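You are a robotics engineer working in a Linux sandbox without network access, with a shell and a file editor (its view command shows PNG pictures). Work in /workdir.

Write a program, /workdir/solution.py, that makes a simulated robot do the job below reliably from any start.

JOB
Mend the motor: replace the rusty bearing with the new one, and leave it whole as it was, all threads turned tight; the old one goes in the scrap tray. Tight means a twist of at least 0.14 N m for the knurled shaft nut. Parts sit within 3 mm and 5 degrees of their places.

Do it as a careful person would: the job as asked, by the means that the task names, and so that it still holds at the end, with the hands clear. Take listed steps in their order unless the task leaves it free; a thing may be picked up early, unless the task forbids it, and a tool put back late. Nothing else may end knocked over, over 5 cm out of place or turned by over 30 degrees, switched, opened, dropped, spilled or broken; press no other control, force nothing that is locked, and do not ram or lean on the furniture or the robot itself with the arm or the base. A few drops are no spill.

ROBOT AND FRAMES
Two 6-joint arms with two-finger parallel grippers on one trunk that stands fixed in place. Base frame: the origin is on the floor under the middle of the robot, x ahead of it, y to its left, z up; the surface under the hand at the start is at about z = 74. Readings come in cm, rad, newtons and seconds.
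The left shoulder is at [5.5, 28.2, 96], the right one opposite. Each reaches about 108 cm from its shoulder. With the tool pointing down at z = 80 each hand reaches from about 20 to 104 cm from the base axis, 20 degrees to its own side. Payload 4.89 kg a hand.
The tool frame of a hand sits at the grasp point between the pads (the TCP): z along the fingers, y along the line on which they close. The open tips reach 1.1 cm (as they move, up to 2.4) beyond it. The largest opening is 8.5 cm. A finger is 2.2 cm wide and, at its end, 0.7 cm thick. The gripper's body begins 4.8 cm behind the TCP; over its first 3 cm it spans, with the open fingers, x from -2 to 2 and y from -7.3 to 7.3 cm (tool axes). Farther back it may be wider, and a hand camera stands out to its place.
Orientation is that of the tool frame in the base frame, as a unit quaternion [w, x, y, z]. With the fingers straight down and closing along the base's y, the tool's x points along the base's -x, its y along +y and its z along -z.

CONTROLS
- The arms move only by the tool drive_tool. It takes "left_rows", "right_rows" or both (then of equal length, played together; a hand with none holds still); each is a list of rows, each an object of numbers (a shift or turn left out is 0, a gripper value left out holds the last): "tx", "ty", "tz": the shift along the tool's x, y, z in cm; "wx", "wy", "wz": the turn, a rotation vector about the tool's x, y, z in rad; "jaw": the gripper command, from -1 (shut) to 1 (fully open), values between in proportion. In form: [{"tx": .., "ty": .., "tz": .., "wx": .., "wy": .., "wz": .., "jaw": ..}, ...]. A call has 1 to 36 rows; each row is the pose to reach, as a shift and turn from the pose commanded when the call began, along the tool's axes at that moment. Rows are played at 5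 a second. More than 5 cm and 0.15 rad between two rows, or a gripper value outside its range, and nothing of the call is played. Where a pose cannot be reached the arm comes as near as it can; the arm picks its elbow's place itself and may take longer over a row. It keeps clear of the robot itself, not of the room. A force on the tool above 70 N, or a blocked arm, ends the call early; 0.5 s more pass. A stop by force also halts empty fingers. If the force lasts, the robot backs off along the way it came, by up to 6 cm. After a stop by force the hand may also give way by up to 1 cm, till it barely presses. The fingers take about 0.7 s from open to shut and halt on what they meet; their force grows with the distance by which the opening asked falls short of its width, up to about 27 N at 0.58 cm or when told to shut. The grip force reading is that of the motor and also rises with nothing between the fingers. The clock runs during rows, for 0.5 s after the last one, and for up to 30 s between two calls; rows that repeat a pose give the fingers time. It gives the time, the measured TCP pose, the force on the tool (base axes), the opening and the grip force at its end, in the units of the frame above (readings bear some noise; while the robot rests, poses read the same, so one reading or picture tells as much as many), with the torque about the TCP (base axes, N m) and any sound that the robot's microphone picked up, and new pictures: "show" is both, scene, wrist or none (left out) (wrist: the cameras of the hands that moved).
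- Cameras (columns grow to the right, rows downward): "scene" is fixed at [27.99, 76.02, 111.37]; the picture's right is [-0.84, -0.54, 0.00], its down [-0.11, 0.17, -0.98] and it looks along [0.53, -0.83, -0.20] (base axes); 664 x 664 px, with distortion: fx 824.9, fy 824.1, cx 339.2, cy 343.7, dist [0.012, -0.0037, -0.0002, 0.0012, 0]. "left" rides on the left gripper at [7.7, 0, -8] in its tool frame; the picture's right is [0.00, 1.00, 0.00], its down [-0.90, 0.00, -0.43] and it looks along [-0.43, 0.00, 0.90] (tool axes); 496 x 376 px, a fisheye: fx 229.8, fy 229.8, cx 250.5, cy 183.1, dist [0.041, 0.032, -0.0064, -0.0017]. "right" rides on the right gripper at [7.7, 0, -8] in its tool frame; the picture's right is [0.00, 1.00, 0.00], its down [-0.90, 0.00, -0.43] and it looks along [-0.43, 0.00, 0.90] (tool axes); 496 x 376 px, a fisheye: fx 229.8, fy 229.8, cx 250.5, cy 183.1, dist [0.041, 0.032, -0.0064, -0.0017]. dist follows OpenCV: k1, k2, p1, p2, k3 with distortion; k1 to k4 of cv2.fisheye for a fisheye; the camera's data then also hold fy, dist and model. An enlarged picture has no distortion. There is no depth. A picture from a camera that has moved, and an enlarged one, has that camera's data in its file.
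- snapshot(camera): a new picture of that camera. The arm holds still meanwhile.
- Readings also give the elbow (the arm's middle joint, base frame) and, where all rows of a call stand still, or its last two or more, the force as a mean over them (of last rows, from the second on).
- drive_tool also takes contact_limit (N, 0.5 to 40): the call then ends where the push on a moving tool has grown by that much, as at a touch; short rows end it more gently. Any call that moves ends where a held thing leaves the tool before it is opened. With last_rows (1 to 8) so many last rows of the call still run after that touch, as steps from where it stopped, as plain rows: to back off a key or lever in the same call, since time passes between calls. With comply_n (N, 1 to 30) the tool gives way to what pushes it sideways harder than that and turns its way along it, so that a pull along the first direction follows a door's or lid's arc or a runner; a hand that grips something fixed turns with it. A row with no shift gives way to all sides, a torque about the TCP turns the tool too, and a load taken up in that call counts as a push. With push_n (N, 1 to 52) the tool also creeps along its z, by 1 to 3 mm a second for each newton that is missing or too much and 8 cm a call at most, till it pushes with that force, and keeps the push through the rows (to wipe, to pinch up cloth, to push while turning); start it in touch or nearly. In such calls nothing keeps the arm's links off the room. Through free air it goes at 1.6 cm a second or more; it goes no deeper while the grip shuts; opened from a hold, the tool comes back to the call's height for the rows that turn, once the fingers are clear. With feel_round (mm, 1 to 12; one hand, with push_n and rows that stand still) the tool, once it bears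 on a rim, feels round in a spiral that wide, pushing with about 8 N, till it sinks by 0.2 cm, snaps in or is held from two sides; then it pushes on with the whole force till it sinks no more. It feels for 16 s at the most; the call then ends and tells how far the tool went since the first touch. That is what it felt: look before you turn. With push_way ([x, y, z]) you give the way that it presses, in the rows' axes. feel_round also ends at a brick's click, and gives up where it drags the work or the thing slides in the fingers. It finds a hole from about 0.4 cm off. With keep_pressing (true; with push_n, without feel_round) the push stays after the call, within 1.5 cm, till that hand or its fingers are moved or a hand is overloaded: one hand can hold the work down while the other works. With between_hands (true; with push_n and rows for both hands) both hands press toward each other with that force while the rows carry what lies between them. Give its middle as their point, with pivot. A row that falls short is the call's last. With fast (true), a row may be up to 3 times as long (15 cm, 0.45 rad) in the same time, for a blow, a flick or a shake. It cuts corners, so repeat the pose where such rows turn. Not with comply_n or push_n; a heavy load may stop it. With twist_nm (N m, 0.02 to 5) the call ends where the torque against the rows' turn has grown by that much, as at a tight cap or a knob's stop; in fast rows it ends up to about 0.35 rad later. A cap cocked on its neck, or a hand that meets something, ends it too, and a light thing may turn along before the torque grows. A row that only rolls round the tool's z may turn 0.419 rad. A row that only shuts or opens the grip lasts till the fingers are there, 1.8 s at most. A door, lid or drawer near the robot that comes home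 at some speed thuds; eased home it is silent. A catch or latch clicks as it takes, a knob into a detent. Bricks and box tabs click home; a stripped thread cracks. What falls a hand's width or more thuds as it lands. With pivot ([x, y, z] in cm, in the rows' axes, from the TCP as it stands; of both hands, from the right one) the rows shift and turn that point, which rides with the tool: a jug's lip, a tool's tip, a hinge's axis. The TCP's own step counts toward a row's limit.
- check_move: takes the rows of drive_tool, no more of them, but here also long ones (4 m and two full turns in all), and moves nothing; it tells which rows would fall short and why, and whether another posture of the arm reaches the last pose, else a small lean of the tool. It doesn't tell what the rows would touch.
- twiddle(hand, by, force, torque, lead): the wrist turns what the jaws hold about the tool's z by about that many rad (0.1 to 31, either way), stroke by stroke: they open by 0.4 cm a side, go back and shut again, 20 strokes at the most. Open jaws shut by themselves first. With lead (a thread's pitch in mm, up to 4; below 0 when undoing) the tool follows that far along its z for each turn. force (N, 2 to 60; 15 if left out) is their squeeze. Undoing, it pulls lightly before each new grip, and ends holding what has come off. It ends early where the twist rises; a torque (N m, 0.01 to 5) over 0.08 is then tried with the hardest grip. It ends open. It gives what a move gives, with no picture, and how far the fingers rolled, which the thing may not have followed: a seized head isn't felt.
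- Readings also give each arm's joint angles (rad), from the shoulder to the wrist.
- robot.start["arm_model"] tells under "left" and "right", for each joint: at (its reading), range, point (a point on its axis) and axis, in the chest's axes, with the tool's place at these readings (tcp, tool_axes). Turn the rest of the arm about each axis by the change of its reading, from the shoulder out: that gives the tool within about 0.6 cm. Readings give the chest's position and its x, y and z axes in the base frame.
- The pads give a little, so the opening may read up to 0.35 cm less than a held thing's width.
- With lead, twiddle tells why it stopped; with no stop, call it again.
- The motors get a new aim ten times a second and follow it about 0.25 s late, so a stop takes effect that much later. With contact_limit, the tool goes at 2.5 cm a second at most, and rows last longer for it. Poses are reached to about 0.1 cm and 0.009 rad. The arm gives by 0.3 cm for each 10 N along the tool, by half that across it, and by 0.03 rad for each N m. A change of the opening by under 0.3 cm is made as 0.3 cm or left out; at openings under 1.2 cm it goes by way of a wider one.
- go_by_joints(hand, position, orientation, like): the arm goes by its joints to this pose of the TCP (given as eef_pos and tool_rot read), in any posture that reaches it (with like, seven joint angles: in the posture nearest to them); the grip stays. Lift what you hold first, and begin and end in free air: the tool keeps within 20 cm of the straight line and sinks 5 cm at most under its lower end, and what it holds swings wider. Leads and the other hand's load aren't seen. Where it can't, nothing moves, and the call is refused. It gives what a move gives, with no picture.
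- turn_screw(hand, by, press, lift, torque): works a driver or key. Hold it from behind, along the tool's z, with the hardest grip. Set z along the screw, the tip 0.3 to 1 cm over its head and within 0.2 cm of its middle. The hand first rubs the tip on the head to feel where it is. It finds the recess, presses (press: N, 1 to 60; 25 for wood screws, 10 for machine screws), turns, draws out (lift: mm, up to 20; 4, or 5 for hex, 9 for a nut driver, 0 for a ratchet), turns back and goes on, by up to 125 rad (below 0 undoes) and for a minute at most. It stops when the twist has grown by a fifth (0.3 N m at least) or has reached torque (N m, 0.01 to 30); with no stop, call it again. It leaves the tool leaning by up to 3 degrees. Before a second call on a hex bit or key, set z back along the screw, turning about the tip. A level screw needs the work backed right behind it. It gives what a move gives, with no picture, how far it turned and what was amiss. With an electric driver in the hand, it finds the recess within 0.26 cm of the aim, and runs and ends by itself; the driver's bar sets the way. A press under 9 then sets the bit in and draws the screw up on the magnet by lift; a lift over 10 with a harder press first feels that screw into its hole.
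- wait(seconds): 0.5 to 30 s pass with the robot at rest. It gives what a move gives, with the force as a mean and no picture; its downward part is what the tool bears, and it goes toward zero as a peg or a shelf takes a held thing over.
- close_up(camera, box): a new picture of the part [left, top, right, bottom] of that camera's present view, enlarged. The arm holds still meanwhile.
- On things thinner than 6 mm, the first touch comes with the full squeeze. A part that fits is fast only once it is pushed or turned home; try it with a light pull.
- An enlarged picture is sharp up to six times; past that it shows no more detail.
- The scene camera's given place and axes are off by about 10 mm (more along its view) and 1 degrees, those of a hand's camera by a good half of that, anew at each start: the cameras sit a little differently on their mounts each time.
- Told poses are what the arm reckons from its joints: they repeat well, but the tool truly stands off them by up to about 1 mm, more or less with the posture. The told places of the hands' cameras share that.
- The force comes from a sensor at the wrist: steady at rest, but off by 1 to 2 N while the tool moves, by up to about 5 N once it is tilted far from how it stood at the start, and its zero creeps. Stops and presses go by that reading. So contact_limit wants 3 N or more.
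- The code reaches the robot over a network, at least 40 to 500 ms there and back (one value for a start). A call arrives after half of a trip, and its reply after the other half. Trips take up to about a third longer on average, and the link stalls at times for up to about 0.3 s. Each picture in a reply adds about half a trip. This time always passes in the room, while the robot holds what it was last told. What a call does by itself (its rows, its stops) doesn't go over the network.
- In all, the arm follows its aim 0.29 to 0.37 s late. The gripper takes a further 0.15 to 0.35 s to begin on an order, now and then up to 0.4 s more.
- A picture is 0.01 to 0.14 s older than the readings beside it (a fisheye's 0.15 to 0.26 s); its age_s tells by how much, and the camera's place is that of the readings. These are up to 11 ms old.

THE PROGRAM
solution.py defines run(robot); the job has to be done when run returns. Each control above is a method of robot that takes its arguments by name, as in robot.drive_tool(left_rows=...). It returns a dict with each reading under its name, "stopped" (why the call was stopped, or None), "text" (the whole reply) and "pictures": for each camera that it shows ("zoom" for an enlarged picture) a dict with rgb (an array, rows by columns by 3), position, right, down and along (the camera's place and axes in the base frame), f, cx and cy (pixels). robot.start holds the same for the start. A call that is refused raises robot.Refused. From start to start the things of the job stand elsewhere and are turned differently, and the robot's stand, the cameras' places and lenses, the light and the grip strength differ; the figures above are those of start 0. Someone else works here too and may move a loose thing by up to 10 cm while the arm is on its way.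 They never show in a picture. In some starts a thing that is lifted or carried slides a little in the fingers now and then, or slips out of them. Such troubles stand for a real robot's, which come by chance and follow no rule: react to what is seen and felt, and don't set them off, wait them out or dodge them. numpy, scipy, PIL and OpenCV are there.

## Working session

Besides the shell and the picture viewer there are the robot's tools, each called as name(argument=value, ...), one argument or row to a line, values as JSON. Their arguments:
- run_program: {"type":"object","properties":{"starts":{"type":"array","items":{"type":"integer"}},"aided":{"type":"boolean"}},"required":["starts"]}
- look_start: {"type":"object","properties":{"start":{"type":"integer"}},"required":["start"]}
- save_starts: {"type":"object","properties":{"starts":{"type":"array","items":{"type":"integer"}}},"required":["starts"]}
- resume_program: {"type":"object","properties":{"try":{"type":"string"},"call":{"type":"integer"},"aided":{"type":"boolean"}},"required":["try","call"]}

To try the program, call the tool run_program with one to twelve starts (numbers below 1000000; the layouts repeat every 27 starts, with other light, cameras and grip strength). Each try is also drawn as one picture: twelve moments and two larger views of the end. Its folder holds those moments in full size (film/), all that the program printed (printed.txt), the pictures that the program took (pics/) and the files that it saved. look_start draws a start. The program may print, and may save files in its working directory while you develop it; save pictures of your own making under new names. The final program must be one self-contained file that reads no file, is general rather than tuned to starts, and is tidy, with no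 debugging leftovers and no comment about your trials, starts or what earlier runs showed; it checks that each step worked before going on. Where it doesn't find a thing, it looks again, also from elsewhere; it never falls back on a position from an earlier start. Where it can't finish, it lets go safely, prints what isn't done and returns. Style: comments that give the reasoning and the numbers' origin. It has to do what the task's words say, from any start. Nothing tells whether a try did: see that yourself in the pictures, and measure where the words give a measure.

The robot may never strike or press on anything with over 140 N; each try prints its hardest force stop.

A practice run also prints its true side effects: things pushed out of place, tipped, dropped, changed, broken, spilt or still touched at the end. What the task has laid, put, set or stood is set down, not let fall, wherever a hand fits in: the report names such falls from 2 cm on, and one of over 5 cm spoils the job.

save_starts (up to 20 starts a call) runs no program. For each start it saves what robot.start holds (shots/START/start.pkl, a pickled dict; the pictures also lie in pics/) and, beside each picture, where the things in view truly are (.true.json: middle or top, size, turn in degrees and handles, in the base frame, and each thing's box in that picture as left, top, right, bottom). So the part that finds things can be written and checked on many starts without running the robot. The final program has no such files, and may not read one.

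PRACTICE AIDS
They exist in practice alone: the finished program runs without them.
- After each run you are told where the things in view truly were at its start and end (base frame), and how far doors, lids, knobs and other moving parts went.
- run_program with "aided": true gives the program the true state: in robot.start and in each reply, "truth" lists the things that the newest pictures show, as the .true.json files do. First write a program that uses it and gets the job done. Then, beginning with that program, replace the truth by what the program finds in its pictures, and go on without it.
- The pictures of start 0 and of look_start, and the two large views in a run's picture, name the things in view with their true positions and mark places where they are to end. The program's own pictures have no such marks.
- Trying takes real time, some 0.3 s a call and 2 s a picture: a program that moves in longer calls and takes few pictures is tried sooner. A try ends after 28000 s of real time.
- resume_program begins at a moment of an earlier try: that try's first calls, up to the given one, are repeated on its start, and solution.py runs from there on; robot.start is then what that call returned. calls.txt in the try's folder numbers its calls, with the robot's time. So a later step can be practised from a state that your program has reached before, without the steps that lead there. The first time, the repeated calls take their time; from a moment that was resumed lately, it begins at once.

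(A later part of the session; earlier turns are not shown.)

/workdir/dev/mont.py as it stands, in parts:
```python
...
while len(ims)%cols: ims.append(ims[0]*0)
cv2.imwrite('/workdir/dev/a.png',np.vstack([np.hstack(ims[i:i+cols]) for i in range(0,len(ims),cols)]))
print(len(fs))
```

```bash
cd /workdir; c(){ sed -E 's/ e=\[[^]]*\] er=\[[^]]*\]//' | cut -c1-260; }
echo 5; grep -B5 -A3 "^\[175.1" runs/012_start5/printed.txt | c;  grep -B3 "INHAND bell off" runs/012_start5/printed.txt | c
echo 12; grep -B4 -A4 "INHAND cap low" runs/012_start12/printed.txt | c
echo 17; grep -B3 -A4 "^\[220.7" runs/012_start17/printed.txt | c
echo 26; grep -B3 -A3 "INHAND bell off" runs/012_start26/printed.txt | c; for s in 0 5 9 12 17 26; do grep -m1 " grip " runs/012_start$s/printed.txt | c; done
```

```text
5
[164.1] l go p=[85.45 22.53 89.9 ] f=[-0.1  0.2  0.2] tz=0.0 w=4.6 gf=0.1 
[166.3] l go p=[85.48 22.51 84.31] f=[0.3 0.  0.3] tz=0.01 w=4.6 gf=0.0 
[168.7] l grip p=[85.49 22.49 84.34] f=[0.1 0.3 0.2] tz=0.0 w=2.6 gf=35.6 
[171.8] l go p=[85.5  22.48 88.82] f=[-0.6 -0.5 -0.3] tz=-0.01 w=2.6 gf=35.5 
   INHAND prop off [ 0.   -0.08  0.08] -89.0 0
[175.1] l go p=[82.41 55.53 88.86] f=[ 0.2 -0.1 -0.3] tz=-0.02 w=0.0 gf=28.9 stopped in row 9 (left hand): the held thing left the tool; the commanded pose is now the measured one
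      heard: thud
[176.8] l go p=[82.56 55.48 77.56] f=[-1.8 -0.6 10.9] tz=0.01 w=0.0 gf=26.2 
   INHAND prop low [-0.06  0.12 -0.96] -84.0 0
[189.0] l go p=[85.57 22.44 81.91] f=[0.3 0.1 0.3] tz=0.01 w=7.52 gf=0.0 
[191.2] l grip p=[85.56 22.45 81.93] f=[0.2 0.2 0.3] tz=0.0 w=5.48 gf=35.4 
[195.8] l go p=[85.53 22.45 90.03] f=[ 0.3  0.6 -1.7] tz=-0.01 w=5.48 gf=35.8 
   INHAND bell off [-0.03 -0.05 -0.43] -89.0 0
12
      heard: pop
   INHAND cap off [ 0.01  0.02 -0.01] -90.0 0
[31.5] l go p=[78.5  20.43 88.86] f=[0.4 0.1 0.4] tz=0.01 w=2.2 gf=34.6 
[33.2] l go p=[78.48 20.51 77.4 ] f=[-3.2  1.2  9.1] tz=0.0 w=2.2 gf=34.8 
   INHAND cap low [-0.08 -0.01 -0.15] -91.0 9
[35.3] l set p=[78.51 20.49 77.41] f=[-0.1  0.2  1.6] tz=0.01 w=2.2 gf=35.5 stopped in row 3 (left hand): the force on the tool changed by as much as was asked; the commanded pose now lies on the row's line, as far along as th
[36.9] l grip p=[78.51 20.49 77.41] f=[-0.4  0.1  0. ] tz=0.01 w=4.2 gf=0.1 
[38.6] l go p=[78.52 20.49 89.3 ] f=[-0.7  0.3 -0.1] tz=-0.02 w=4.2 gf=0.1 
[41.0] l go p=[85.49  7.46 90.32] f=[-0.2  1.1 -0.1] tz=0.0 w=4.2 gf=0.1 
17
[213.7] l go p=[80.51  7.5  90.01] f=[-0.2  0.1 -0.4] tz=0.0 w=4.83 gf=0.0 
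[216.3] l go p=[80.51  7.48 82.75] f=[ 0.1  0.  -0.1] tz=0.01 w=4.83 gf=0.2 
[218.7] l grip p=[80.51  7.48 82.77] f=[0.2 0.  0. ] tz=0.01 w=2.8 gf=33.8 
[220.7] l go p=[80.51  7.51 84.29] f=[-0.7  0.1 -1.1] tz=-0.02 w=0.8 gf=33.8 stopped in row 5 (left hand): the held thing left the tool; the commanded pose is now the measured one
   INHAND old off [-0.01 -0.01 -1.54] -91.0 0
[222.8] l go p=[80.39  7.54 84.3 ] f=[ 4.8 -1.5 -3.5] tz=0.02 w=0.8 gf=33.8 stopped in row 2 (left hand): the force on the tool passed its limit at 70 N (the readings are from after the stop); the commanded pose is now the mea
      stops so far: 1, the hardest at 70 N
[224.4] l go p=[73.15 11.62 78.38] f=[ 0.3 -0.8 -0.8] tz=0.0 w=0.0 gf=27.3 stopped in row 4 (left hand): the held thing left the tool; the commanded pose is now the measured one
26
[187.8] l go p=[75.46  2.48 81.5 ] f=[-0.2 -0.2  0.3] tz=0.01 w=7.49 gf=0.1 
[190.2] l grip p=[75.46  2.48 81.5 ] f=[-0.4  0.4  0.5] tz=0.0 w=5.47 gf=30.8 
[194.7] l go p=[75.44  2.5  89.59] f=[-0.4 -0.3 -1.2] tz=0.0 w=5.47 gf=29.8 
   INHAND bell off [ 0.06  0.   -1.79] -92.0 0
[196.8] l go p=[71.4  12.05 89.54] f=[-0.3 -0.8 -0.1] tz=0.01 w=0.0 gf=24.3 stopped in row 3 (left hand): the held thing left the tool; the commanded pose is now the measured one
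[198.8] l go p=[66.47 23.52 77.81] f=[-0.2 -0.4  0.4] tz=0.03 w=0.0 gf=24.6 
   INHAND bell low [ 10.23 -19.32   5.39] -154.0 69
[23.4] l grip p=[75.49 17.49 87.03] f=[ 0.1 -1.2  0.3] tz=0.01 w=2.2 gf=26.6 
[25.4] l grip p=[85.48 22.52 87.03] f=[-0.5  2.1  0.6] tz=0.01 w=2.2 gf=35.7 
[22.4] l grip p=[90.51 17.52 87.1 ] f=[ 0.6  0.3 -0.1] tz=-0.03 w=2.2 gf=38.3 
[27.3] l grip p=[85.52  7.5  87.09] f=[-0.4  0.8  0.5] tz=0.03 w=2.2 gf=34.8 
[27.3] l grip p=[80.52  7.5  87.05] f=[ 0.2 -0.3  1. ] tz=0.0 w=2.2 gf=33.9 
[24.6] l grip p=[75.49  2.52 87.07] f=[-0.8  2.3  0.4] tz=0.02 w=2.21 gf=30.8 
```

```bash
cd /workdir; cat > dev/views.py <<'E'
import pickle,cv2,numpy as np,sys
def load(d):
    V=pickle.load(open(f'/workdir/runs/{d}/views.pkl','rb'))
    for v in V:
        v['pic']['rgb']=cv2.imdecode(v['pic']['png'],1); v['run']=d
    return V
def mont(ims,cols,size,out='/workdir/dev/a.png',labels=None):
    o=[]
    for n,i in enumerate(ims):
        k=size/max(i.shape[:2]); i=cv2.resize(i,None,fx=k,fy=k,interpolation=cv2.INTER_AREA if k<1 else cv2.INTER_CUBIC)
        if not o: shape=i.shape
        b=np.zeros((max(shape[0],1),size,3),np.uint8); h=min(i.shape[0],b.shape[0]); b[:h,:min(size,i.shape[1])]=i[:h,:size,::-1]
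        if labels: cv2.putText(b,str(labels[n]),(3,14),0,0.45,(0,255,255),1)
        o.append(b)
    while len(o)%cols: o.append(o[0]*0)
    cv2.imwrite(out,np.vstack([np.hstack(o[i:i+cols]) for i in range(0,len(o),cols)]))
E
cd dev; python3 -c "
from views import *
V=[v for s in (0,5,9,26) for v in load(f'012_start{s}') if v['tag']=='over']
V+=[v for v in load('012_start26') if v['tag'] in('wide_bell',)][:1]
mont([v['pic']['rgb'] for v in V],3,496,labels=[v['run']+v['hand'] for v in V])
V=load('012_start5')
V=[v for v in V if v['pic']['rgb'].shape[0]==496][:42]
V+=[v for v in load('012_start26') if v['tag'] in('lying_bell','on_bell')]
V+=[v for v in load('012_start12') if v['tag'] in('lying_cap','on_cap')]
mont([v['pic']['rgb'] for v in V],8,200,'b.png',labels=[v['tag'] for v in V])
"
```

```text
(no output)
```

View /workdir/dev/a.png

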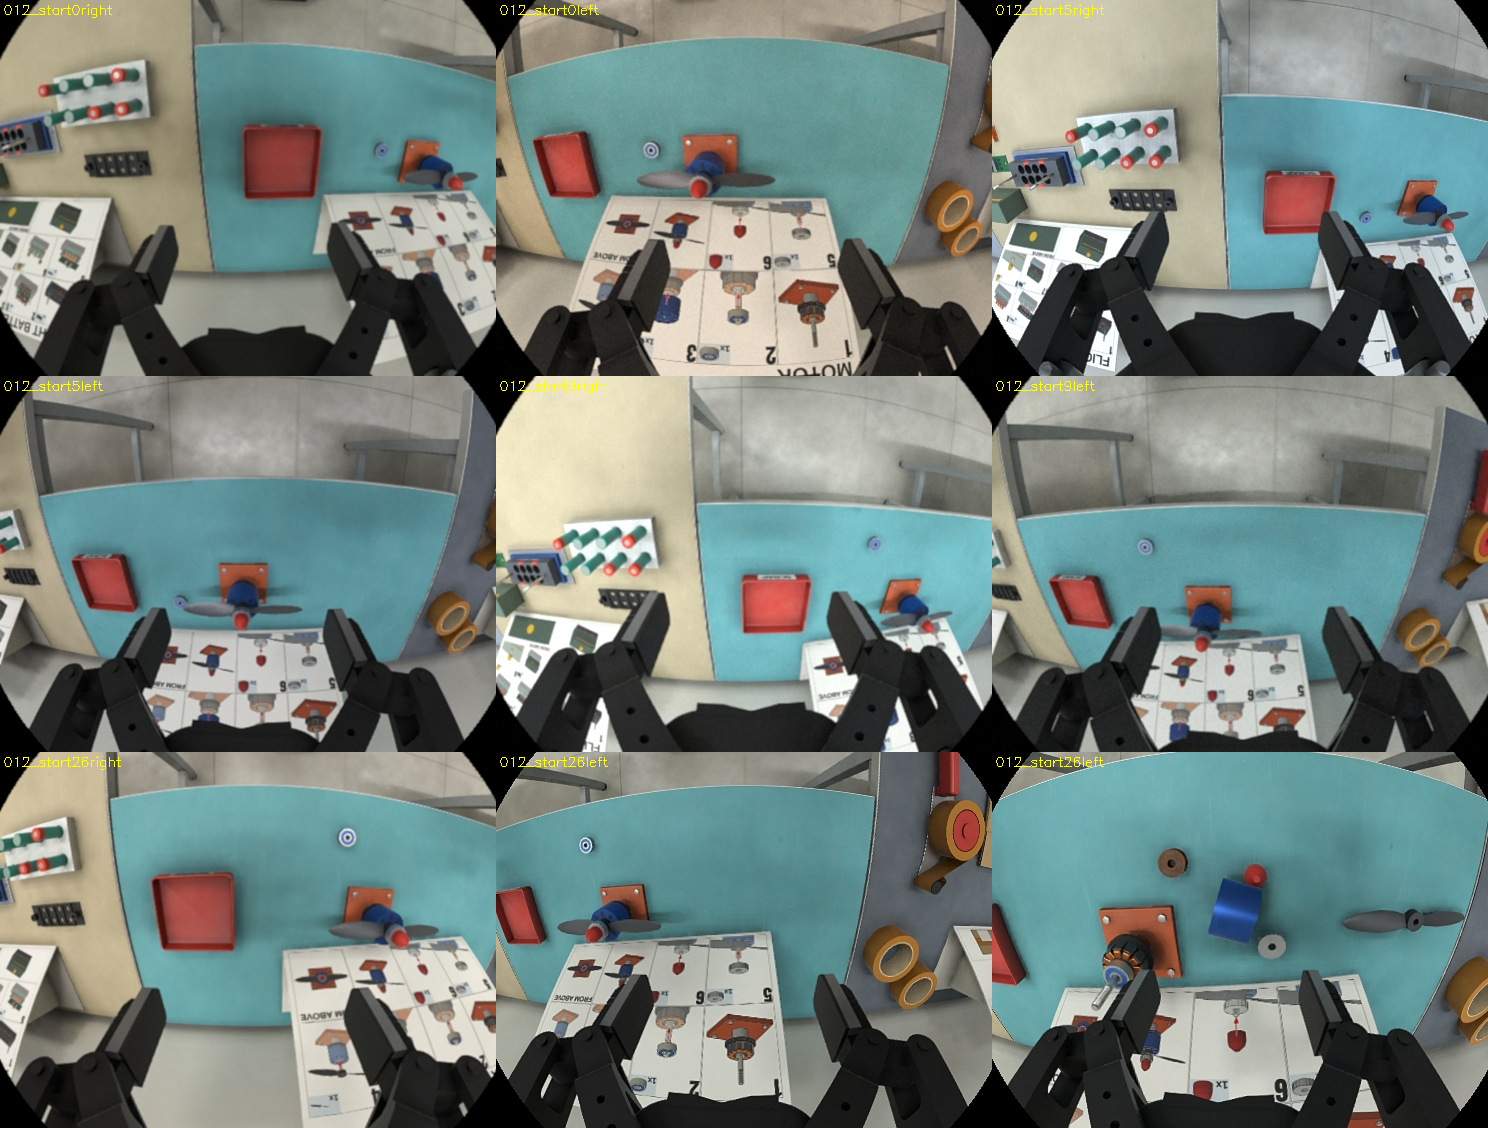

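View /workdir/dev/b.png

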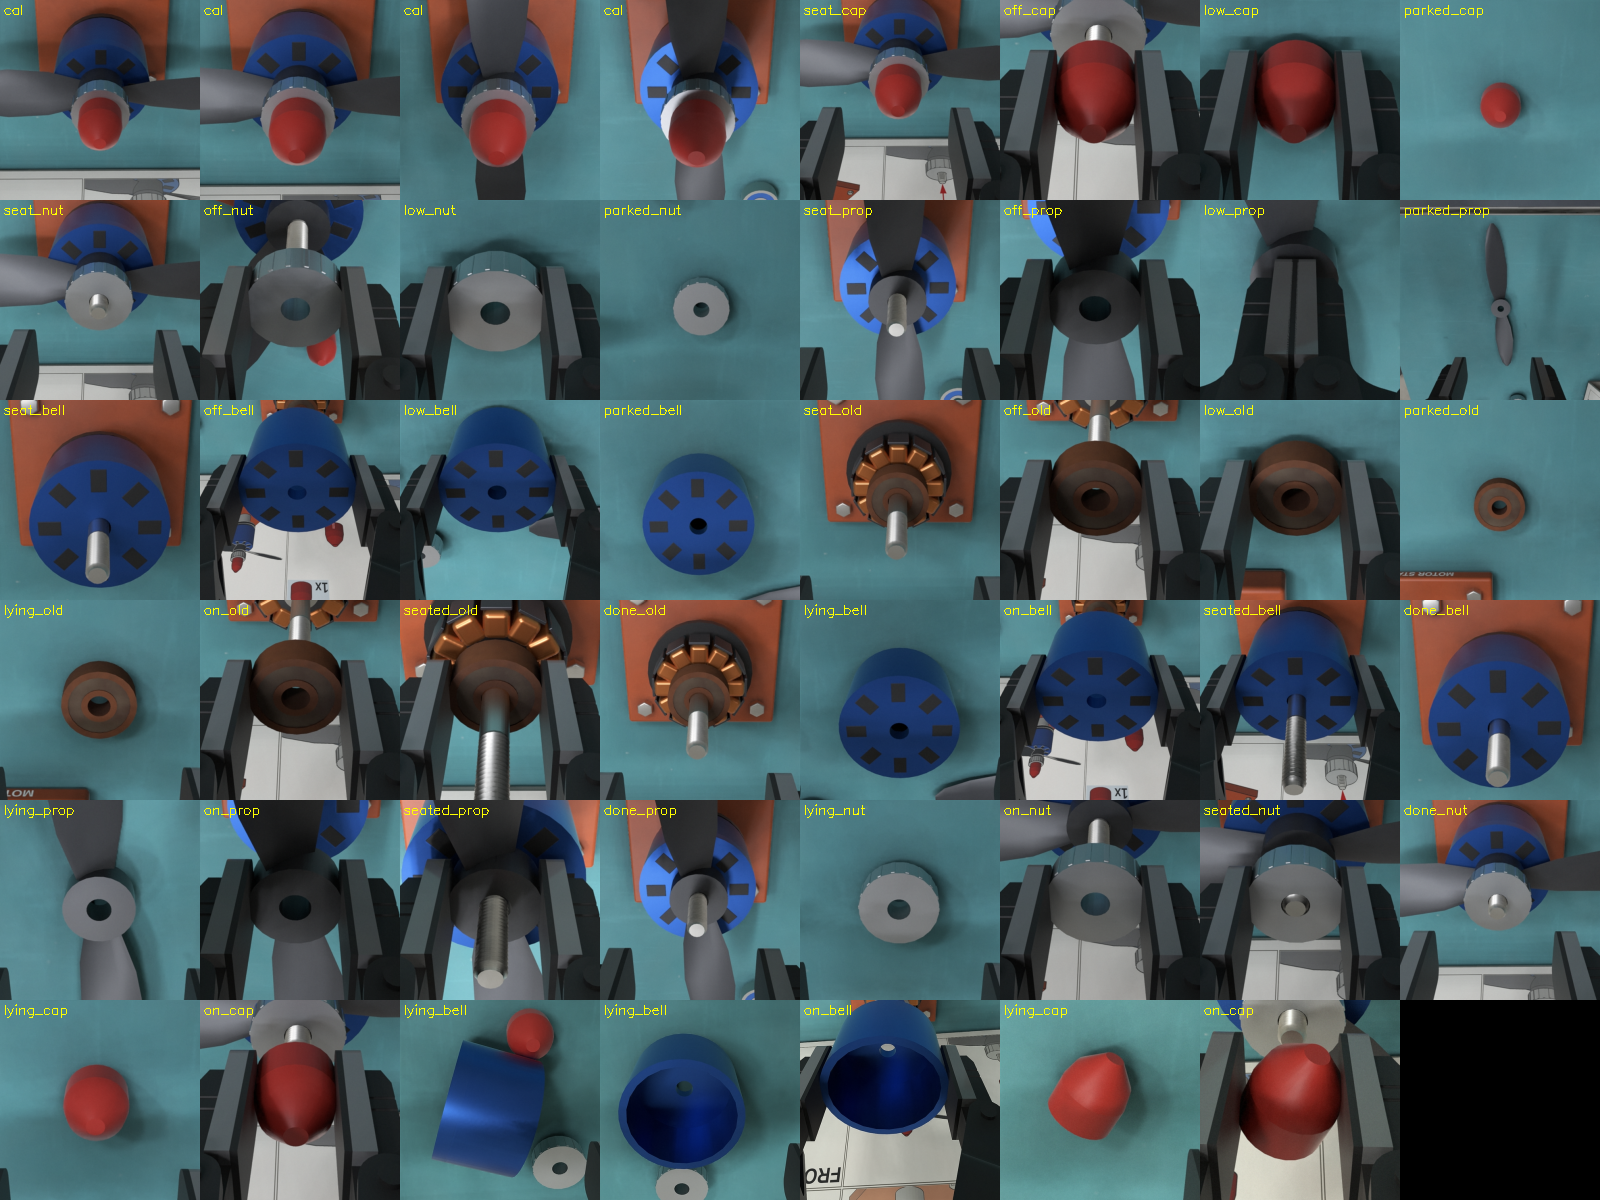

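```bash
cd /workdir/dev; python3 -c "
from views import *
V=[v for s in (0,9,17) for v in load(f'012_start{s}') if v['tag'] in('parked_prop',)]
ims=[]
for v in V:
    p=v['pic']; A=np.c_[p['right'],p['down'],p['along']]
    t=[x for x in v['truth'] if x['name']=='long propeller'][0]; c=np.array(t['centre'])
    u,w=np.meshgrid(np.arange(-11.5,11.5,1/60),np.arange(-2.2,2.2,1/60))
    P=(np.stack([c[0]+w,c[1]+u,0*u+c[2]],-1)-p['position'])@A
    ims.append(cv2.remap(p['rgb'],(P[...,0]/P[...,2]*p['f']+p['cx']).astype('f'),(P[...,1]/P[...,2]*p['f']+p['cy']).astype('f'),cv2.INTER_CUBIC))
    print(t['yaw'],p['f'])
v=[v for v in load('012_start9') if v['tag']=='lying_prop'][0]['pic']['rgb']
w=[v for v in load('012_start0') if v['tag']=='on_new'][0]['pic']['rgb']
x=[v for v in load('012_start0') if v['tag']=='on_prop'][0]['pic']['rgb']
row=np.hstack([v,w,x]); row=cv2.resize(row,(ims[0].shape[1],int(496*ims[0].shape[1]/1488)))
cv2.imwrite('a.png',np.vstack(ims+[row])[:,:,::-1])
"
```

```text
-88.0 428.6
-89.0 428.6
-87.0 428.6
```

View /workdir/dev/a.png

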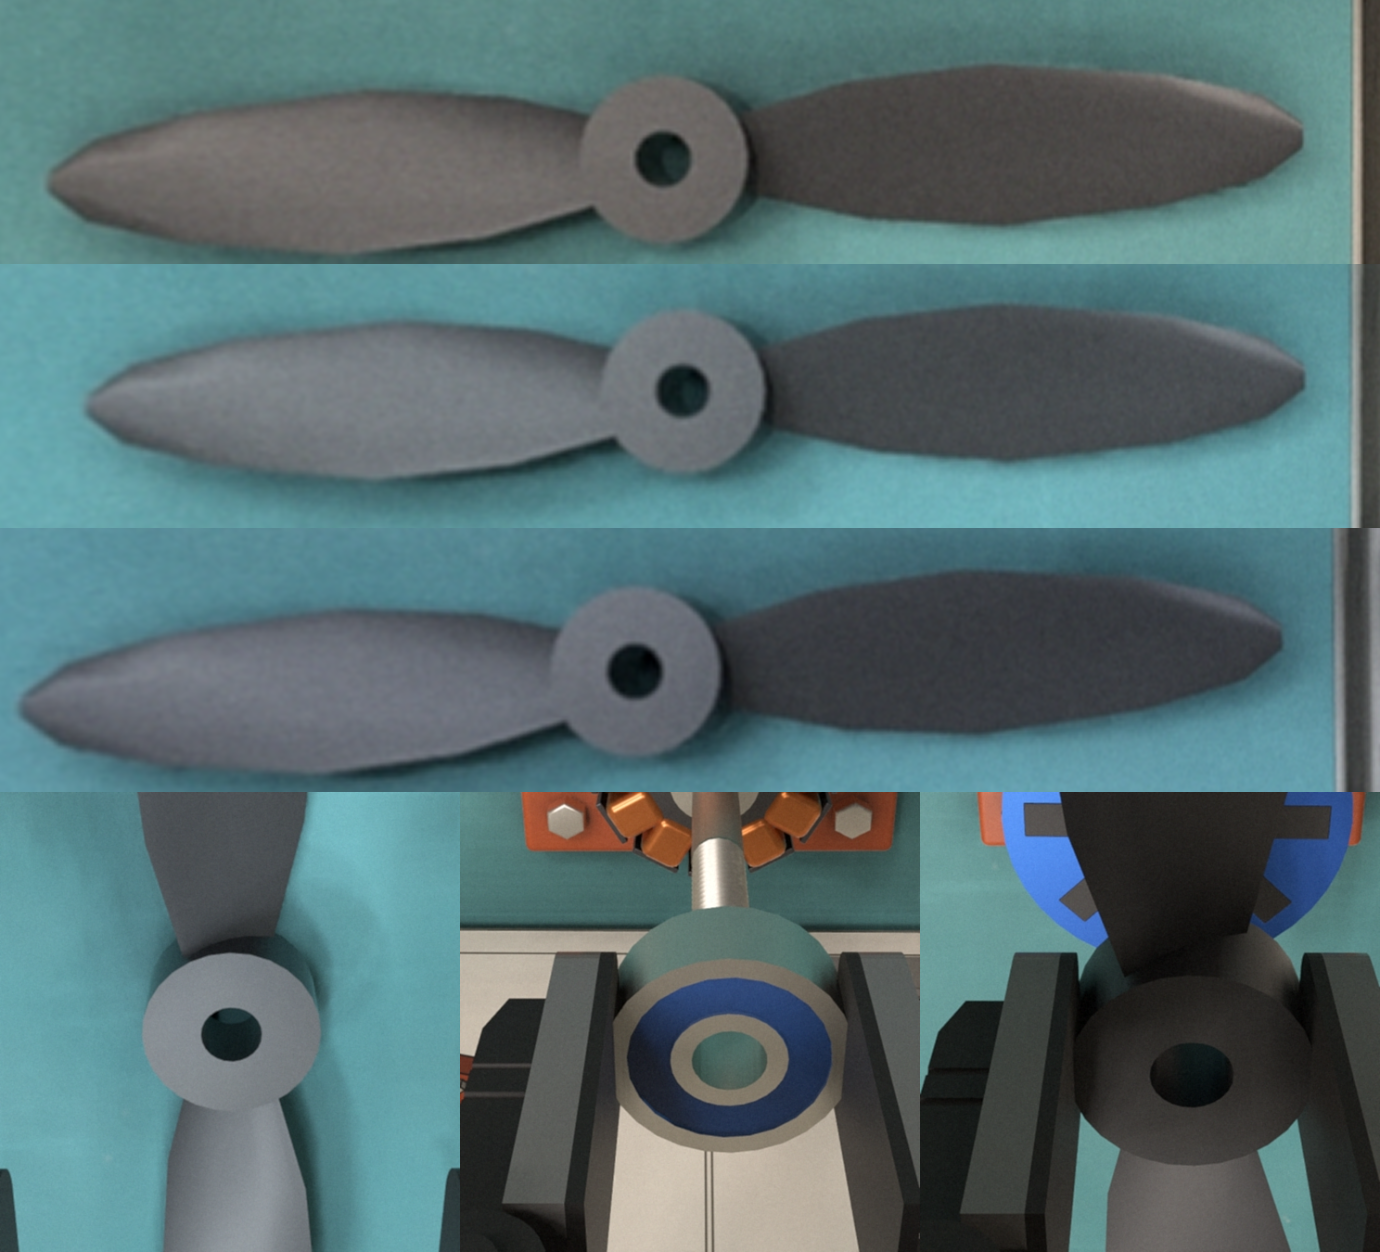

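```bash
cd /workdir; ls; ls dev runs; cat solution.py
```

```text
dev
pics
runs
shots
solution.py
start0
dev:
a.png
b.png
lib0.py
lib1.py
m1.png
m2.png
mont.py
survey.py
survey.txt
survey2.py
views.py

runs:
002_start1
004_start21
005_start21
006_start21
007_start21
008_start21
009_start21
010_start21
011_start21
012_start0
012_start12
012_start17
012_start26
012_start5
012_start9
import numpy as np, cv2, pickle
from scipy.spatial.transform import Rotation as Rot
DOWN = np.array([[-1.,0,0],[0,1,0],[0,0,-1]])
Z=np.array([0,0,1.])
def quatR(q): return Rot.from_quat([q[1],q[2],q[3],q[0]]).as_matrix()
def Rz(a): return Rot.from_rotvec([0,0,a]).as_matrix()
def Y(a): return Rz(a)@DOWN
def J(width): return float(np.clip(width/8.5*2-1,-1,1))
def tip(w): return 1.1+np.sqrt(5.75**2-(3.7-(8.5-w)/2)**2)-4.4
def project(pic, P):
    P=np.atleast_2d(P)-pic['position']
    c=np.c_[P@pic['right'],P@pic['down'],P@pic['along']]
    if pic.get('model')=='fisheye':
        r=np.hypot(c[:,0],c[:,1]); th=np.arctan2(r,c[:,2]); k=pic['dist']
        td=th*(1+k[0]*th**2+k[1]*th**4+k[2]*th**6+k[3]*th**8)
        xy=c[:,:2]*(td/np.maximum(r,1e-9))[:,None]
    else: xy=c[:,:2]/c[:,2:]
    return xy*[pic['f'],pic.get('fy',pic['f'])]+[pic['cx'],pic['cy']]
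SAVED=[]
class Arm:
    def __init__(s, robot, hand):
        s.robot, s.hand = robot, hand
        s.take(robot.start); s.cp, s.cR = s.p.copy(), s.R.copy()
        pic=robot.start['pictures'][hand]; s.pic0=dict(pic)
        s.cam_p=s.R.T@(pic['position']-s.p); s.cam_R=s.R.T@np.c_[pic['right'],pic['down'],pic['along']]
    def take(s, r):
        s.r = r; h = s.hand
        s.p = np.array(r[h+'_eef_pos'], float); s.R = quatR(r[h+'_tool_rot'])
        s.f = np.array(r[h+'_ft_force']); s.t = np.array(r[h+'_torque']); s.w = r[h+'_gripper_width']
        return r
    def log(s, tag=''):
        r=s.r
        rv=Rot.from_matrix(s.R@s.cR.T).as_rotvec()
        print(f"[{r['clock']:.1f}] {s.hand[0]} {tag} p={s.p.round(2)} e={(s.p-s.cp).round(2)} er={rv.round(3)} f={s.f} tz={s.t[2]} w={s.w} gf={r[s.hand+'_gripper_force']} {str(r['stopped'] or '')[:150]}")
        extra=[l for l in r['text'].split('\n') if not l.startswith(('clock','left_','right_','chest','pictures','left joints','right joints','stopped in'))]
        if extra: print('     ', ' | '.join(extra)[:700])
    def go(s, p=None, R=None, jaw=None, step=4.0, turn=0.14, hold=0, tag='go', **kw):
        p = s.cp if p is None else np.array(p, float); R = s.cR if R is None else R
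        d = s.cR.T @ (p - s.cp); w = Rot.from_matrix(s.cR.T @ R).as_rotvec()
        n = int(min(36-hold,max(1, np.ceil(np.linalg.norm(d)/step), np.ceil(np.linalg.norm(w)/turn))))
        rows=[]
        for i in list(range(1,n+1))+[n]*hold:
            row=dict(zip(['tx','ty','tz','wx','wy','wz'], map(float, np.r_[d, w]*i/n)))
            if jaw is not None: row['jaw']=float(jaw)
            rows.append(row)
        r=s.take(s.robot.drive_tool(**{s.hand+'_rows': rows}, **kw))
        if r['stopped'] or 'push_n' in kw:
            if "row's line" in str(r['stopped']):
                u=p-s.cp; k=np.clip((s.p-s.cp)@u/max(u@u,1e-9),0,1); s.cp=s.cp+k*u; s.cR=s.cR@Rot.from_rotvec(k*w).as_matrix()
            else: s.cp,s.cR=s.p.copy(),s.R.copy()
        else: s.cp,s.cR=p.copy(),R.copy()
        s.log(tag); return r
    def grip(s, width, tag='grip'):
        r=s.take(s.robot.drive_tool(**{s.hand+'_rows': [{'jaw':J(width)}]})); s.log(tag); return r
    def roll(s,a,step,**kw):
        n=int(np.ceil(abs(a)/step)); r=s.take(s.robot.drive_tool(**{s.hand+'_rows':[{'wz':a*(i+1)/n} for i in range(n)]},**kw))
        if r['stopped']: s.cp,s.cR=s.p.copy(),s.R.copy()
        else: s.cR=s.cR@Rz(a)
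        s.log('roll'); return r
    def save(s,tag,r,pic):
        d={k:v for k,v in pic.items() if k!='rgb'}; d['png']=cv2.imencode('.png',pic['rgb'])[1]
        SAVED.append(dict(tag=tag,hand=s.hand,pic=d,p=s.p,R=s.R,w=s.w,truth=r.get('truth'),cam_p=s.cam_p,cam_R=s.cam_R))
    def snap(s,tag):
        r=s.robot.snapshot(camera=s.hand); s.save(tag,r,r['pictures'][s.hand]); return r
    def zoom(s,tag,P,size):
        pic=dict(s.pic0); pic['position']=s.p+s.R@s.cam_p; pic['right'],pic['down'],pic['along']=(s.R@s.cam_R).T
        u,v=project(pic,P)[0]; half=max(42,size/np.linalg.norm(P-pic['position'])*235)
        u=np.clip(u,half,496-half); v=np.clip(v,half,376-half)
        r=s.robot.close_up(camera=s.hand, box=[int(u-half),int(v-half),int(u+half),int(v+half)])
        s.save(tag,r,r['pictures']['zoom']); return r
import time
NAMES=dict(cap='spinner cap',nut='knurled shaft nut',prop='long propeller',bell='motor bell',old='rusty bearing',new='new bearing',tray='scrap tray')
GZ=dict(cap=2.55,nut=2.8,prop=2.6,bell=3.3,old=2.55,new=2.55)
SEAT=dict(cap=84.5,nut=83.0,prop=81.8,bell=78.2,old=80.2,new=80.2)
W=dict(cap=2.2,nut=3.0,prop=2.6,bell=5.5,old=2.8,new=2.8)
def run(robot):
    t0=time.time()
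    try: job(robot)
    finally:
        pickle.dump(SAVED,open('views.pkl','wb')); print('real',time.time()-t0)
def job(robot):
    L=Arm(robot,'left'); Rr=Arm(robot,'right')
    known={}
    def note(r):
        for t in r.get('truth',[]):
            for k,n in NAMES.items():
                if t['name']==n:
                    if k in known and k not in held and np.linalg.norm(np.array(known[k]['centre'])-t['centre'])>0.3: print('   MOVED',k,known[k]['centre'],known[k]['yaw'],'->',t['centre'],t['yaw'],t['tilt'])
                    known[k]=t
    held=set()
    note(robot.start)
    Rr.go([70,-18,104],DOWN,hold=1); note(Rr.snap('over'))
    Rr.go([58,-35,104],DOWN)
    L.go([70,24,104],DOWN,hold=1); note(L.snap('over'))
    M=np.r_[known['bell']['centre'][:2],0]
    rng=np.random.default_rng(int(robot.start['left_eef_pos'][0]*100))
    L.go(M+[-6,0,97],DOWN,hold=1); note(L.zoom('cal',M+Z*83,5))
    L.go(M+Z*89.5,DOWN,hold=1); L.zoom('cal',M+Z*83,4)
    for a in (1.57,-1.57):
        L.go(M+Z*89.5,Y(a),hold=1,turn=0.4) if a>0 else (L.roll(3.14,0.4),L.go(hold=1)); L.zoom('cal',M+Z*83,4)
    L.roll(-1.57,0.4)
    spot=dict(cap=M+[-7,13,0],nut=M+[0,15,0],prop=M+[-3,33,0],bell=M+[-9,21,0],old=M+[-9,5,0])
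    yaw=dict(prop=-np.pi/2)
    def inhand(k,tag):
        r=L.zoom(tag+'_'+k,L.p-Z*(GZ[k]-{'bell':3.0,'cap':1.2}.get(k,1.0)),W[k]/2+1.2); note(r)
        t=known[k]; c=np.array(t['centre']); print('   INHAND',k,tag,(np.r_[c[:2],t['foot_top_z'][0]+GZ[k]]-L.p).round(2),t['yaw'],t['tilt'])
    def lift_off(k):
        R=Y(yaw.get(k,0))
        if k!='nut':
            L.go(M+Z*90,R,jaw=J(W[k]+2),hold=1); note(L.zoom('seat_'+k,M+Z*(SEAT[k]+1.5),4))
            L.go(M+Z*(SEAT[k]+GZ[k]),R,step=1.5)
            L.grip(0)
        held.add(k)
        L.go(M+Z*(86.3+GZ[k]),step=0.5,hold=1); inhand(k,'off')
    def park(k):
        R=Y(yaw.get(k,0)); s=spot[k]
        L.go(s+Z*(86.3+GZ[k]),R)
        L.go(s+Z*(74.5+GZ[k]),R,hold=1); inhand(k,'low')
        L.go(s+Z*(73.5+GZ[k]),step=0.1,contact_limit=3,tag='set')
        L.grip(W[k]+2); held.discard(k); known.pop(k)
        L.go(s+Z*89,R,hold=1); note(L.zoom('parked_'+k,s+Z*75,5 if k!='prop' else 11))
    def fetch(k):
        R=Y(yaw.get(k,0))
        for i in range(3):
            c=np.r_[known[k]['centre'][:2],0]
            if np.hypot(c[0]-6,c[1]-42)>89: print('out of reach'); return False
            L.go(c+Z*89,R,jaw=J(W[k]+2),hold=1); note(L.snap('wide_'+k))
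            if np.linalg.norm(c[:2]-known[k]['centre'][:2])>0.5: continue
            L.go(c+Z*82,R,hold=1); note(L.zoom('lying_'+k,c+Z*75,W[k]/2+2))
            c=np.r_[known[k]['centre'][:2],0]
            L.go(c+Z*(74+GZ[k]),R,step=1.5); L.grip(0); held.add(k)
            L.go(c+Z*(86.3+GZ[k]),R)
            if L.w>W[k]*0.8: return True
            held.discard(k); note(L.snap('lost_'+k))
    def mount(k):
        R=Y(yaw.get(k,0))
        L.go(M+Z*(86.3+GZ[k]),R,hold=1); inhand(k,'on')
        off=np.r_[rng.normal(0,0.08,2),0]; print('   off',off)
        L.go(M+off+Z*((85.7 if k!='bell' else 82.7)+GZ[k]),R,step=0.5)
        L.go(push_n=20 if k=='cap' else 8,feel_round=4,hold=3,tag='feel')
        print('   seat error',L.p[2]-SEAT[k]-GZ[k]); inhand(k,'seated')
        L.grip(W[k]+1.5); held.discard(k); known.pop(k)
        if k!='nut':
            L.go(M+Z*90,R,step=2,hold=1); note(L.zoom('done_'+k,M+Z*(SEAT[k]+1.5),4)); print('   DONE',k,known.get(k))
    lift_off('cap'); park('cap')
    L.go(M+Z*90,DOWN,jaw=J(4.2),hold=1); note(L.zoom('seat_nut',M+Z*84.5,4))
    z=85.8
    L.go(M+Z*z,DOWN,step=1.5); L.roll(1.96,0.41)
    for i in range(10):
        L.grip(0); L.roll(-3.927,0.41); z+=0.078
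        if i==9: break
        L.grip(4.2); L.roll(3.927,0.41); L.go(M+Z*z)
    lift_off('nut'); L.roll(1.96,0.41); park('nut')
    for k in ('prop','bell','old'): lift_off(k); park(k)
    for k in ('new','bell','prop','nut'):
        if not fetch(k):
            if k=='new' and fetch('old'): k='old'
            else: return
        mount(k)
    if fetch('cap') if False else False: pass
    z=86.55; L.go(M+Z*z,DOWN); L.roll(-1.96,0.41)
    for i in range(9):
        L.grip(0); L.roll(3.927,0.41); z-=0.078
        L.grip(4.2); L.roll(-3.927,0.41); L.go(M+Z*z)
    L.grip(0)
    for i in range(40):
        L.roll(0.2 if abs(L.t[2])<0.09 else 0.05,0.05)
        if L.t[2]>0.3: break
    L.grip(4.2); L.go(M+Z*90,step=2); L.go(M+Z*90,DOWN,turn=0.4,hold=1); note(L.zoom('done_nut',M+Z*84.5,4))
    if fetch('cap'): mount('cap')
```

```bash
cd /workdir; cat dev/views.py; cat dev/mont.py; ls shots/0 shots/0/pics; cat shots/0/pics/*left*.true.json | head -150
```

```text
import pickle,cv2,numpy as np,sys
def load(d):
    V=pickle.load(open(f'/workdir/runs/{d}/views.pkl','rb'))
    for v in V:
        v['pic']['rgb']=cv2.imdecode(v['pic']['png'],1); v['run']=d
    return V
def mont(ims,cols,size,out='/workdir/dev/a.png',labels=None):
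    o=[]
    for n,i in enumerate(ims):
        k=size/max(i.shape[:2]); i=cv2.resize(i,None,fx=k,fy=k,interpolation=cv2.INTER_AREA if k<1 else cv2.INTER_CUBIC)
        if not o: shape=i.shape
        b=np.zeros((max(shape[0],1),size,3),np.uint8); h=min(i.shape[0],b.shape[0]); b[:h,:min(size,i.shape[1])]=i[:h,:size,::-1]
        if labels: cv2.putText(b,str(labels[n]),(3,14),0,0.45,(0,255,255),1)
        o.append(b)
    while len(o)%cols: o.append(o[0]*0)
    cv2.imwrite(out,np.vstack([np.hstack(o[i:i+cols]) for i in range(0,len(o),cols)]))
import cv2,glob,numpy as np,sys
# usage: mont.py dir pattern cols size [first last]
d,pat,cols,size=sys.argv[1],sys.argv[2],int(sys.argv[3]),int(sys.argv[4])
fs=sorted(glob.glob(f'{d}/{pat}'))
if len(sys.argv)>5: fs=fs[int(sys.argv[5]):(int(sys.argv[6]) if len(sys.argv)>6 else None)]
ims=[]
for f in fs:
    i=cv2.imread(f); k=size/max(i.shape[:2]); i=cv2.resize(i,None,fx=k,fy=k,interpolation=cv2.INTER_AREA if k<1 else cv2.INTER_CUBIC)
    o=np.zeros((size,size,3),np.uint8); o[:i.shape[0],:i.shape[1]]=i[:size,:size]
    cv2.putText(o,f.split('/')[-1][:-4],(4,16),0,0.5,(0,255,255),1); ims.append(o)
while len(ims)%cols: ims.append(ims[0]*0)
cv2.imwrite('/workdir/dev/a.png',np.vstack([np.hstack(ims[i:i+cols]) for i in range(0,len(ims),cols)]))
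print(len(fs))
shots/0:
pics
start.pkl

shots/0/pics:
000_left.json
000_left.png
000_left.true.json
000_right.json
000_right.png
000_right.true.json
000_scene.json
000_scene.png
000_scene.true.json
{"time_s": 0.0, "things": [{"name": "new bearing", "centre": [73.2, 7.2, 74.5], "size": [2.8, 2.8, 1.0], "yaw": -152.0, "tilt": 0, "foot_top_z": [74.0, 75.0], "box": [150, 208, 164, 224]}, {"name": "motor bell", "centre": [75.5, 17.5, 80.0], "size": [5.5, 5.5, 3.6], "yaw": -90.0, "tilt": 0, "foot_top_z": [78.2, 81.8], "box": [185, 226, 219, 262]}, {"name": "long propeller", "centre": [75.5, 17.5, 82.4], "size": [20.0, 2.6, 1.2], "yaw": -90.0, "tilt": 0, "foot_top_z": [81.8, 83.0], "box": [170, 244, 258, 261]}, {"name": "knurled shaft nut", "centre": [75.5, 17.5, 83.7], "size": [3.0, 3.0, 1.4], "yaw": -90.0, "tilt": 0, "foot_top_z": [83.0, 84.4], "box": [188, 251, 208, 267]}, {"name": "spinner cap", "centre": [75.5, 17.5, 85.6], "size": [2.2, 2.2, 2.3], "yaw": -90.0, "tilt": 0, "foot_top_z": [84.5, 86.8], "box": [189, 257, 204, 274]}, {"name": "mend scrap", "top": [75.5, -12.5, 74.4], "size": [12.4, 12.4], "yaw": -90.0}, {"name": "round cell", "centre": [59.5, -36.5, 78.1], "size": [2.1, 2.1, 7.0], "yaw": 90.0, "tilt": 0, "foot_top_z": [74.6, 81.6], "box": [-25, 158, -2, 175]}, {"name": "round cell", "centre": [64.5, -36.5, 78.1], "size": [2.1, 2.1, 7.0], "yaw": 90.0, "tilt": 0, "foot_top_z": [74.6, 81.6], "box": [-18, 176, 4, 196]}, {"name": "scrap tray", "centre": [75.5, -12.5, 75.4], "size": [13.0, 13.0, 2.8], "yaw": -90.0, "tilt": 0, "foot_top_z": [74.0, 76.8], "box": [50, 195, 115, 251]}, {"name": "round cell", "centre": [59.5, -41.5, 78.1], "size": [2.1, 2.1, 7.0], "yaw": 90.0, "tilt": 180, "foot_top_z": [74.6, 81.6], "box": [-33, 159, -14, 175]}, {"name": "motor leaflet",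 "centre": [90.4, 17.4, 88.2], "size": [42.0, 15.5, 28.3], "yaw": -90.0, "tilt": 0, "foot_top_z": [74.0, 102.3], "box": [60, 239, 333, 404]}, {"name": "round cell", "centre": [64.5, -41.5, 78.1], "size": [2.1, 2.1, 7.0], "yaw": 90.0, "tilt": 0, "foot_top_z": [74.6, 81.6], "box": [-26, 177, -6, 195]}, {"name": "round cell", "centre": [59.5, -46.5, 78.1], "size": [2.1, 2.1, 7.0], "yaw": 90.0, "tilt": 180, "foot_top_z": [74.6, 81.6], "box": [-33, 160, -22, 168]}, {"name": "cell holder", "centre": [62.0, -44.0, 75.1], "size": [19.4, 9.4, 2.2], "yaw": -90.0, "tilt": 0, "foot_top_z": [74.0, 76.2], "box": [-33, 149, 16, 189]}, {"name": "round cell", "centre": [64.5, -46.5, 78.1], "size": [2.1, 2.1, 7.0], "yaw": 90.0, "tilt": 180, "foot_top_z": [74.6, 81.6], "box": [-33, 177, -15, 195]}]}
```

```bash
cd /workdir/dev; python -c "
from views import *
V=load('012_start0')
print([(i,v['tag']) for i,v in enumerate(V)])
mont([v['pic']['rgb'] for v in V[:30]],6,300,labels=[v['tag'] for v in V[:30]])
mont([v['pic']['rgb'] for v in V[30:]],6,300,out='b.png',labels=[v['tag'] for v in V[30:]])
"
```

```text
[(0, 'over'), (1, 'over'), (2, 'cal'), (3, 'cal'), (4, 'cal'), (5, 'cal'), (6, 'seat_cap'), (7, 'off_cap'), (8, 'low_cap'), (9, 'parked_cap'), (10, 'seat_nut'), (11, 'off_nut'), (12, 'low_nut'), (13, 'parked_nut'), (14, 'seat_prop'), (15, 'off_prop'), (16, 'low_prop'), (17, 'parked_prop'), (18, 'seat_bell'), (19, 'off_bell'), (20, 'low_bell'), (21, 'parked_bell'), (22, 'seat_old'), (23, 'off_old'), (24, 'low_old'), (25, 'parked_old'), (26, 'wide_new'), (27, 'lying_new'), (28, 'on_new'), (29, 'seated_new'), (30, 'done_new'), (31, 'wide_bell'), (32, 'lying_bell'), (33, 'on_bell'), (34, 'seated_bell'), (35, 'done_bell'), (36, 'wide_prop'), (37, 'lying_prop'), (38, 'on_prop'), (39, 'seated_prop'),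 (40, 'done_prop'), (41, 'wide_nut'), (42, 'lying_nut'), (43, 'on_nut'), (44, 'seated_nut'), (45, 'done_nut'), (46, 'wide_cap'), (47, 'lying_cap'), (48, 'on_cap'), (49, 'seated_cap'), (50, 'done_cap')]
```

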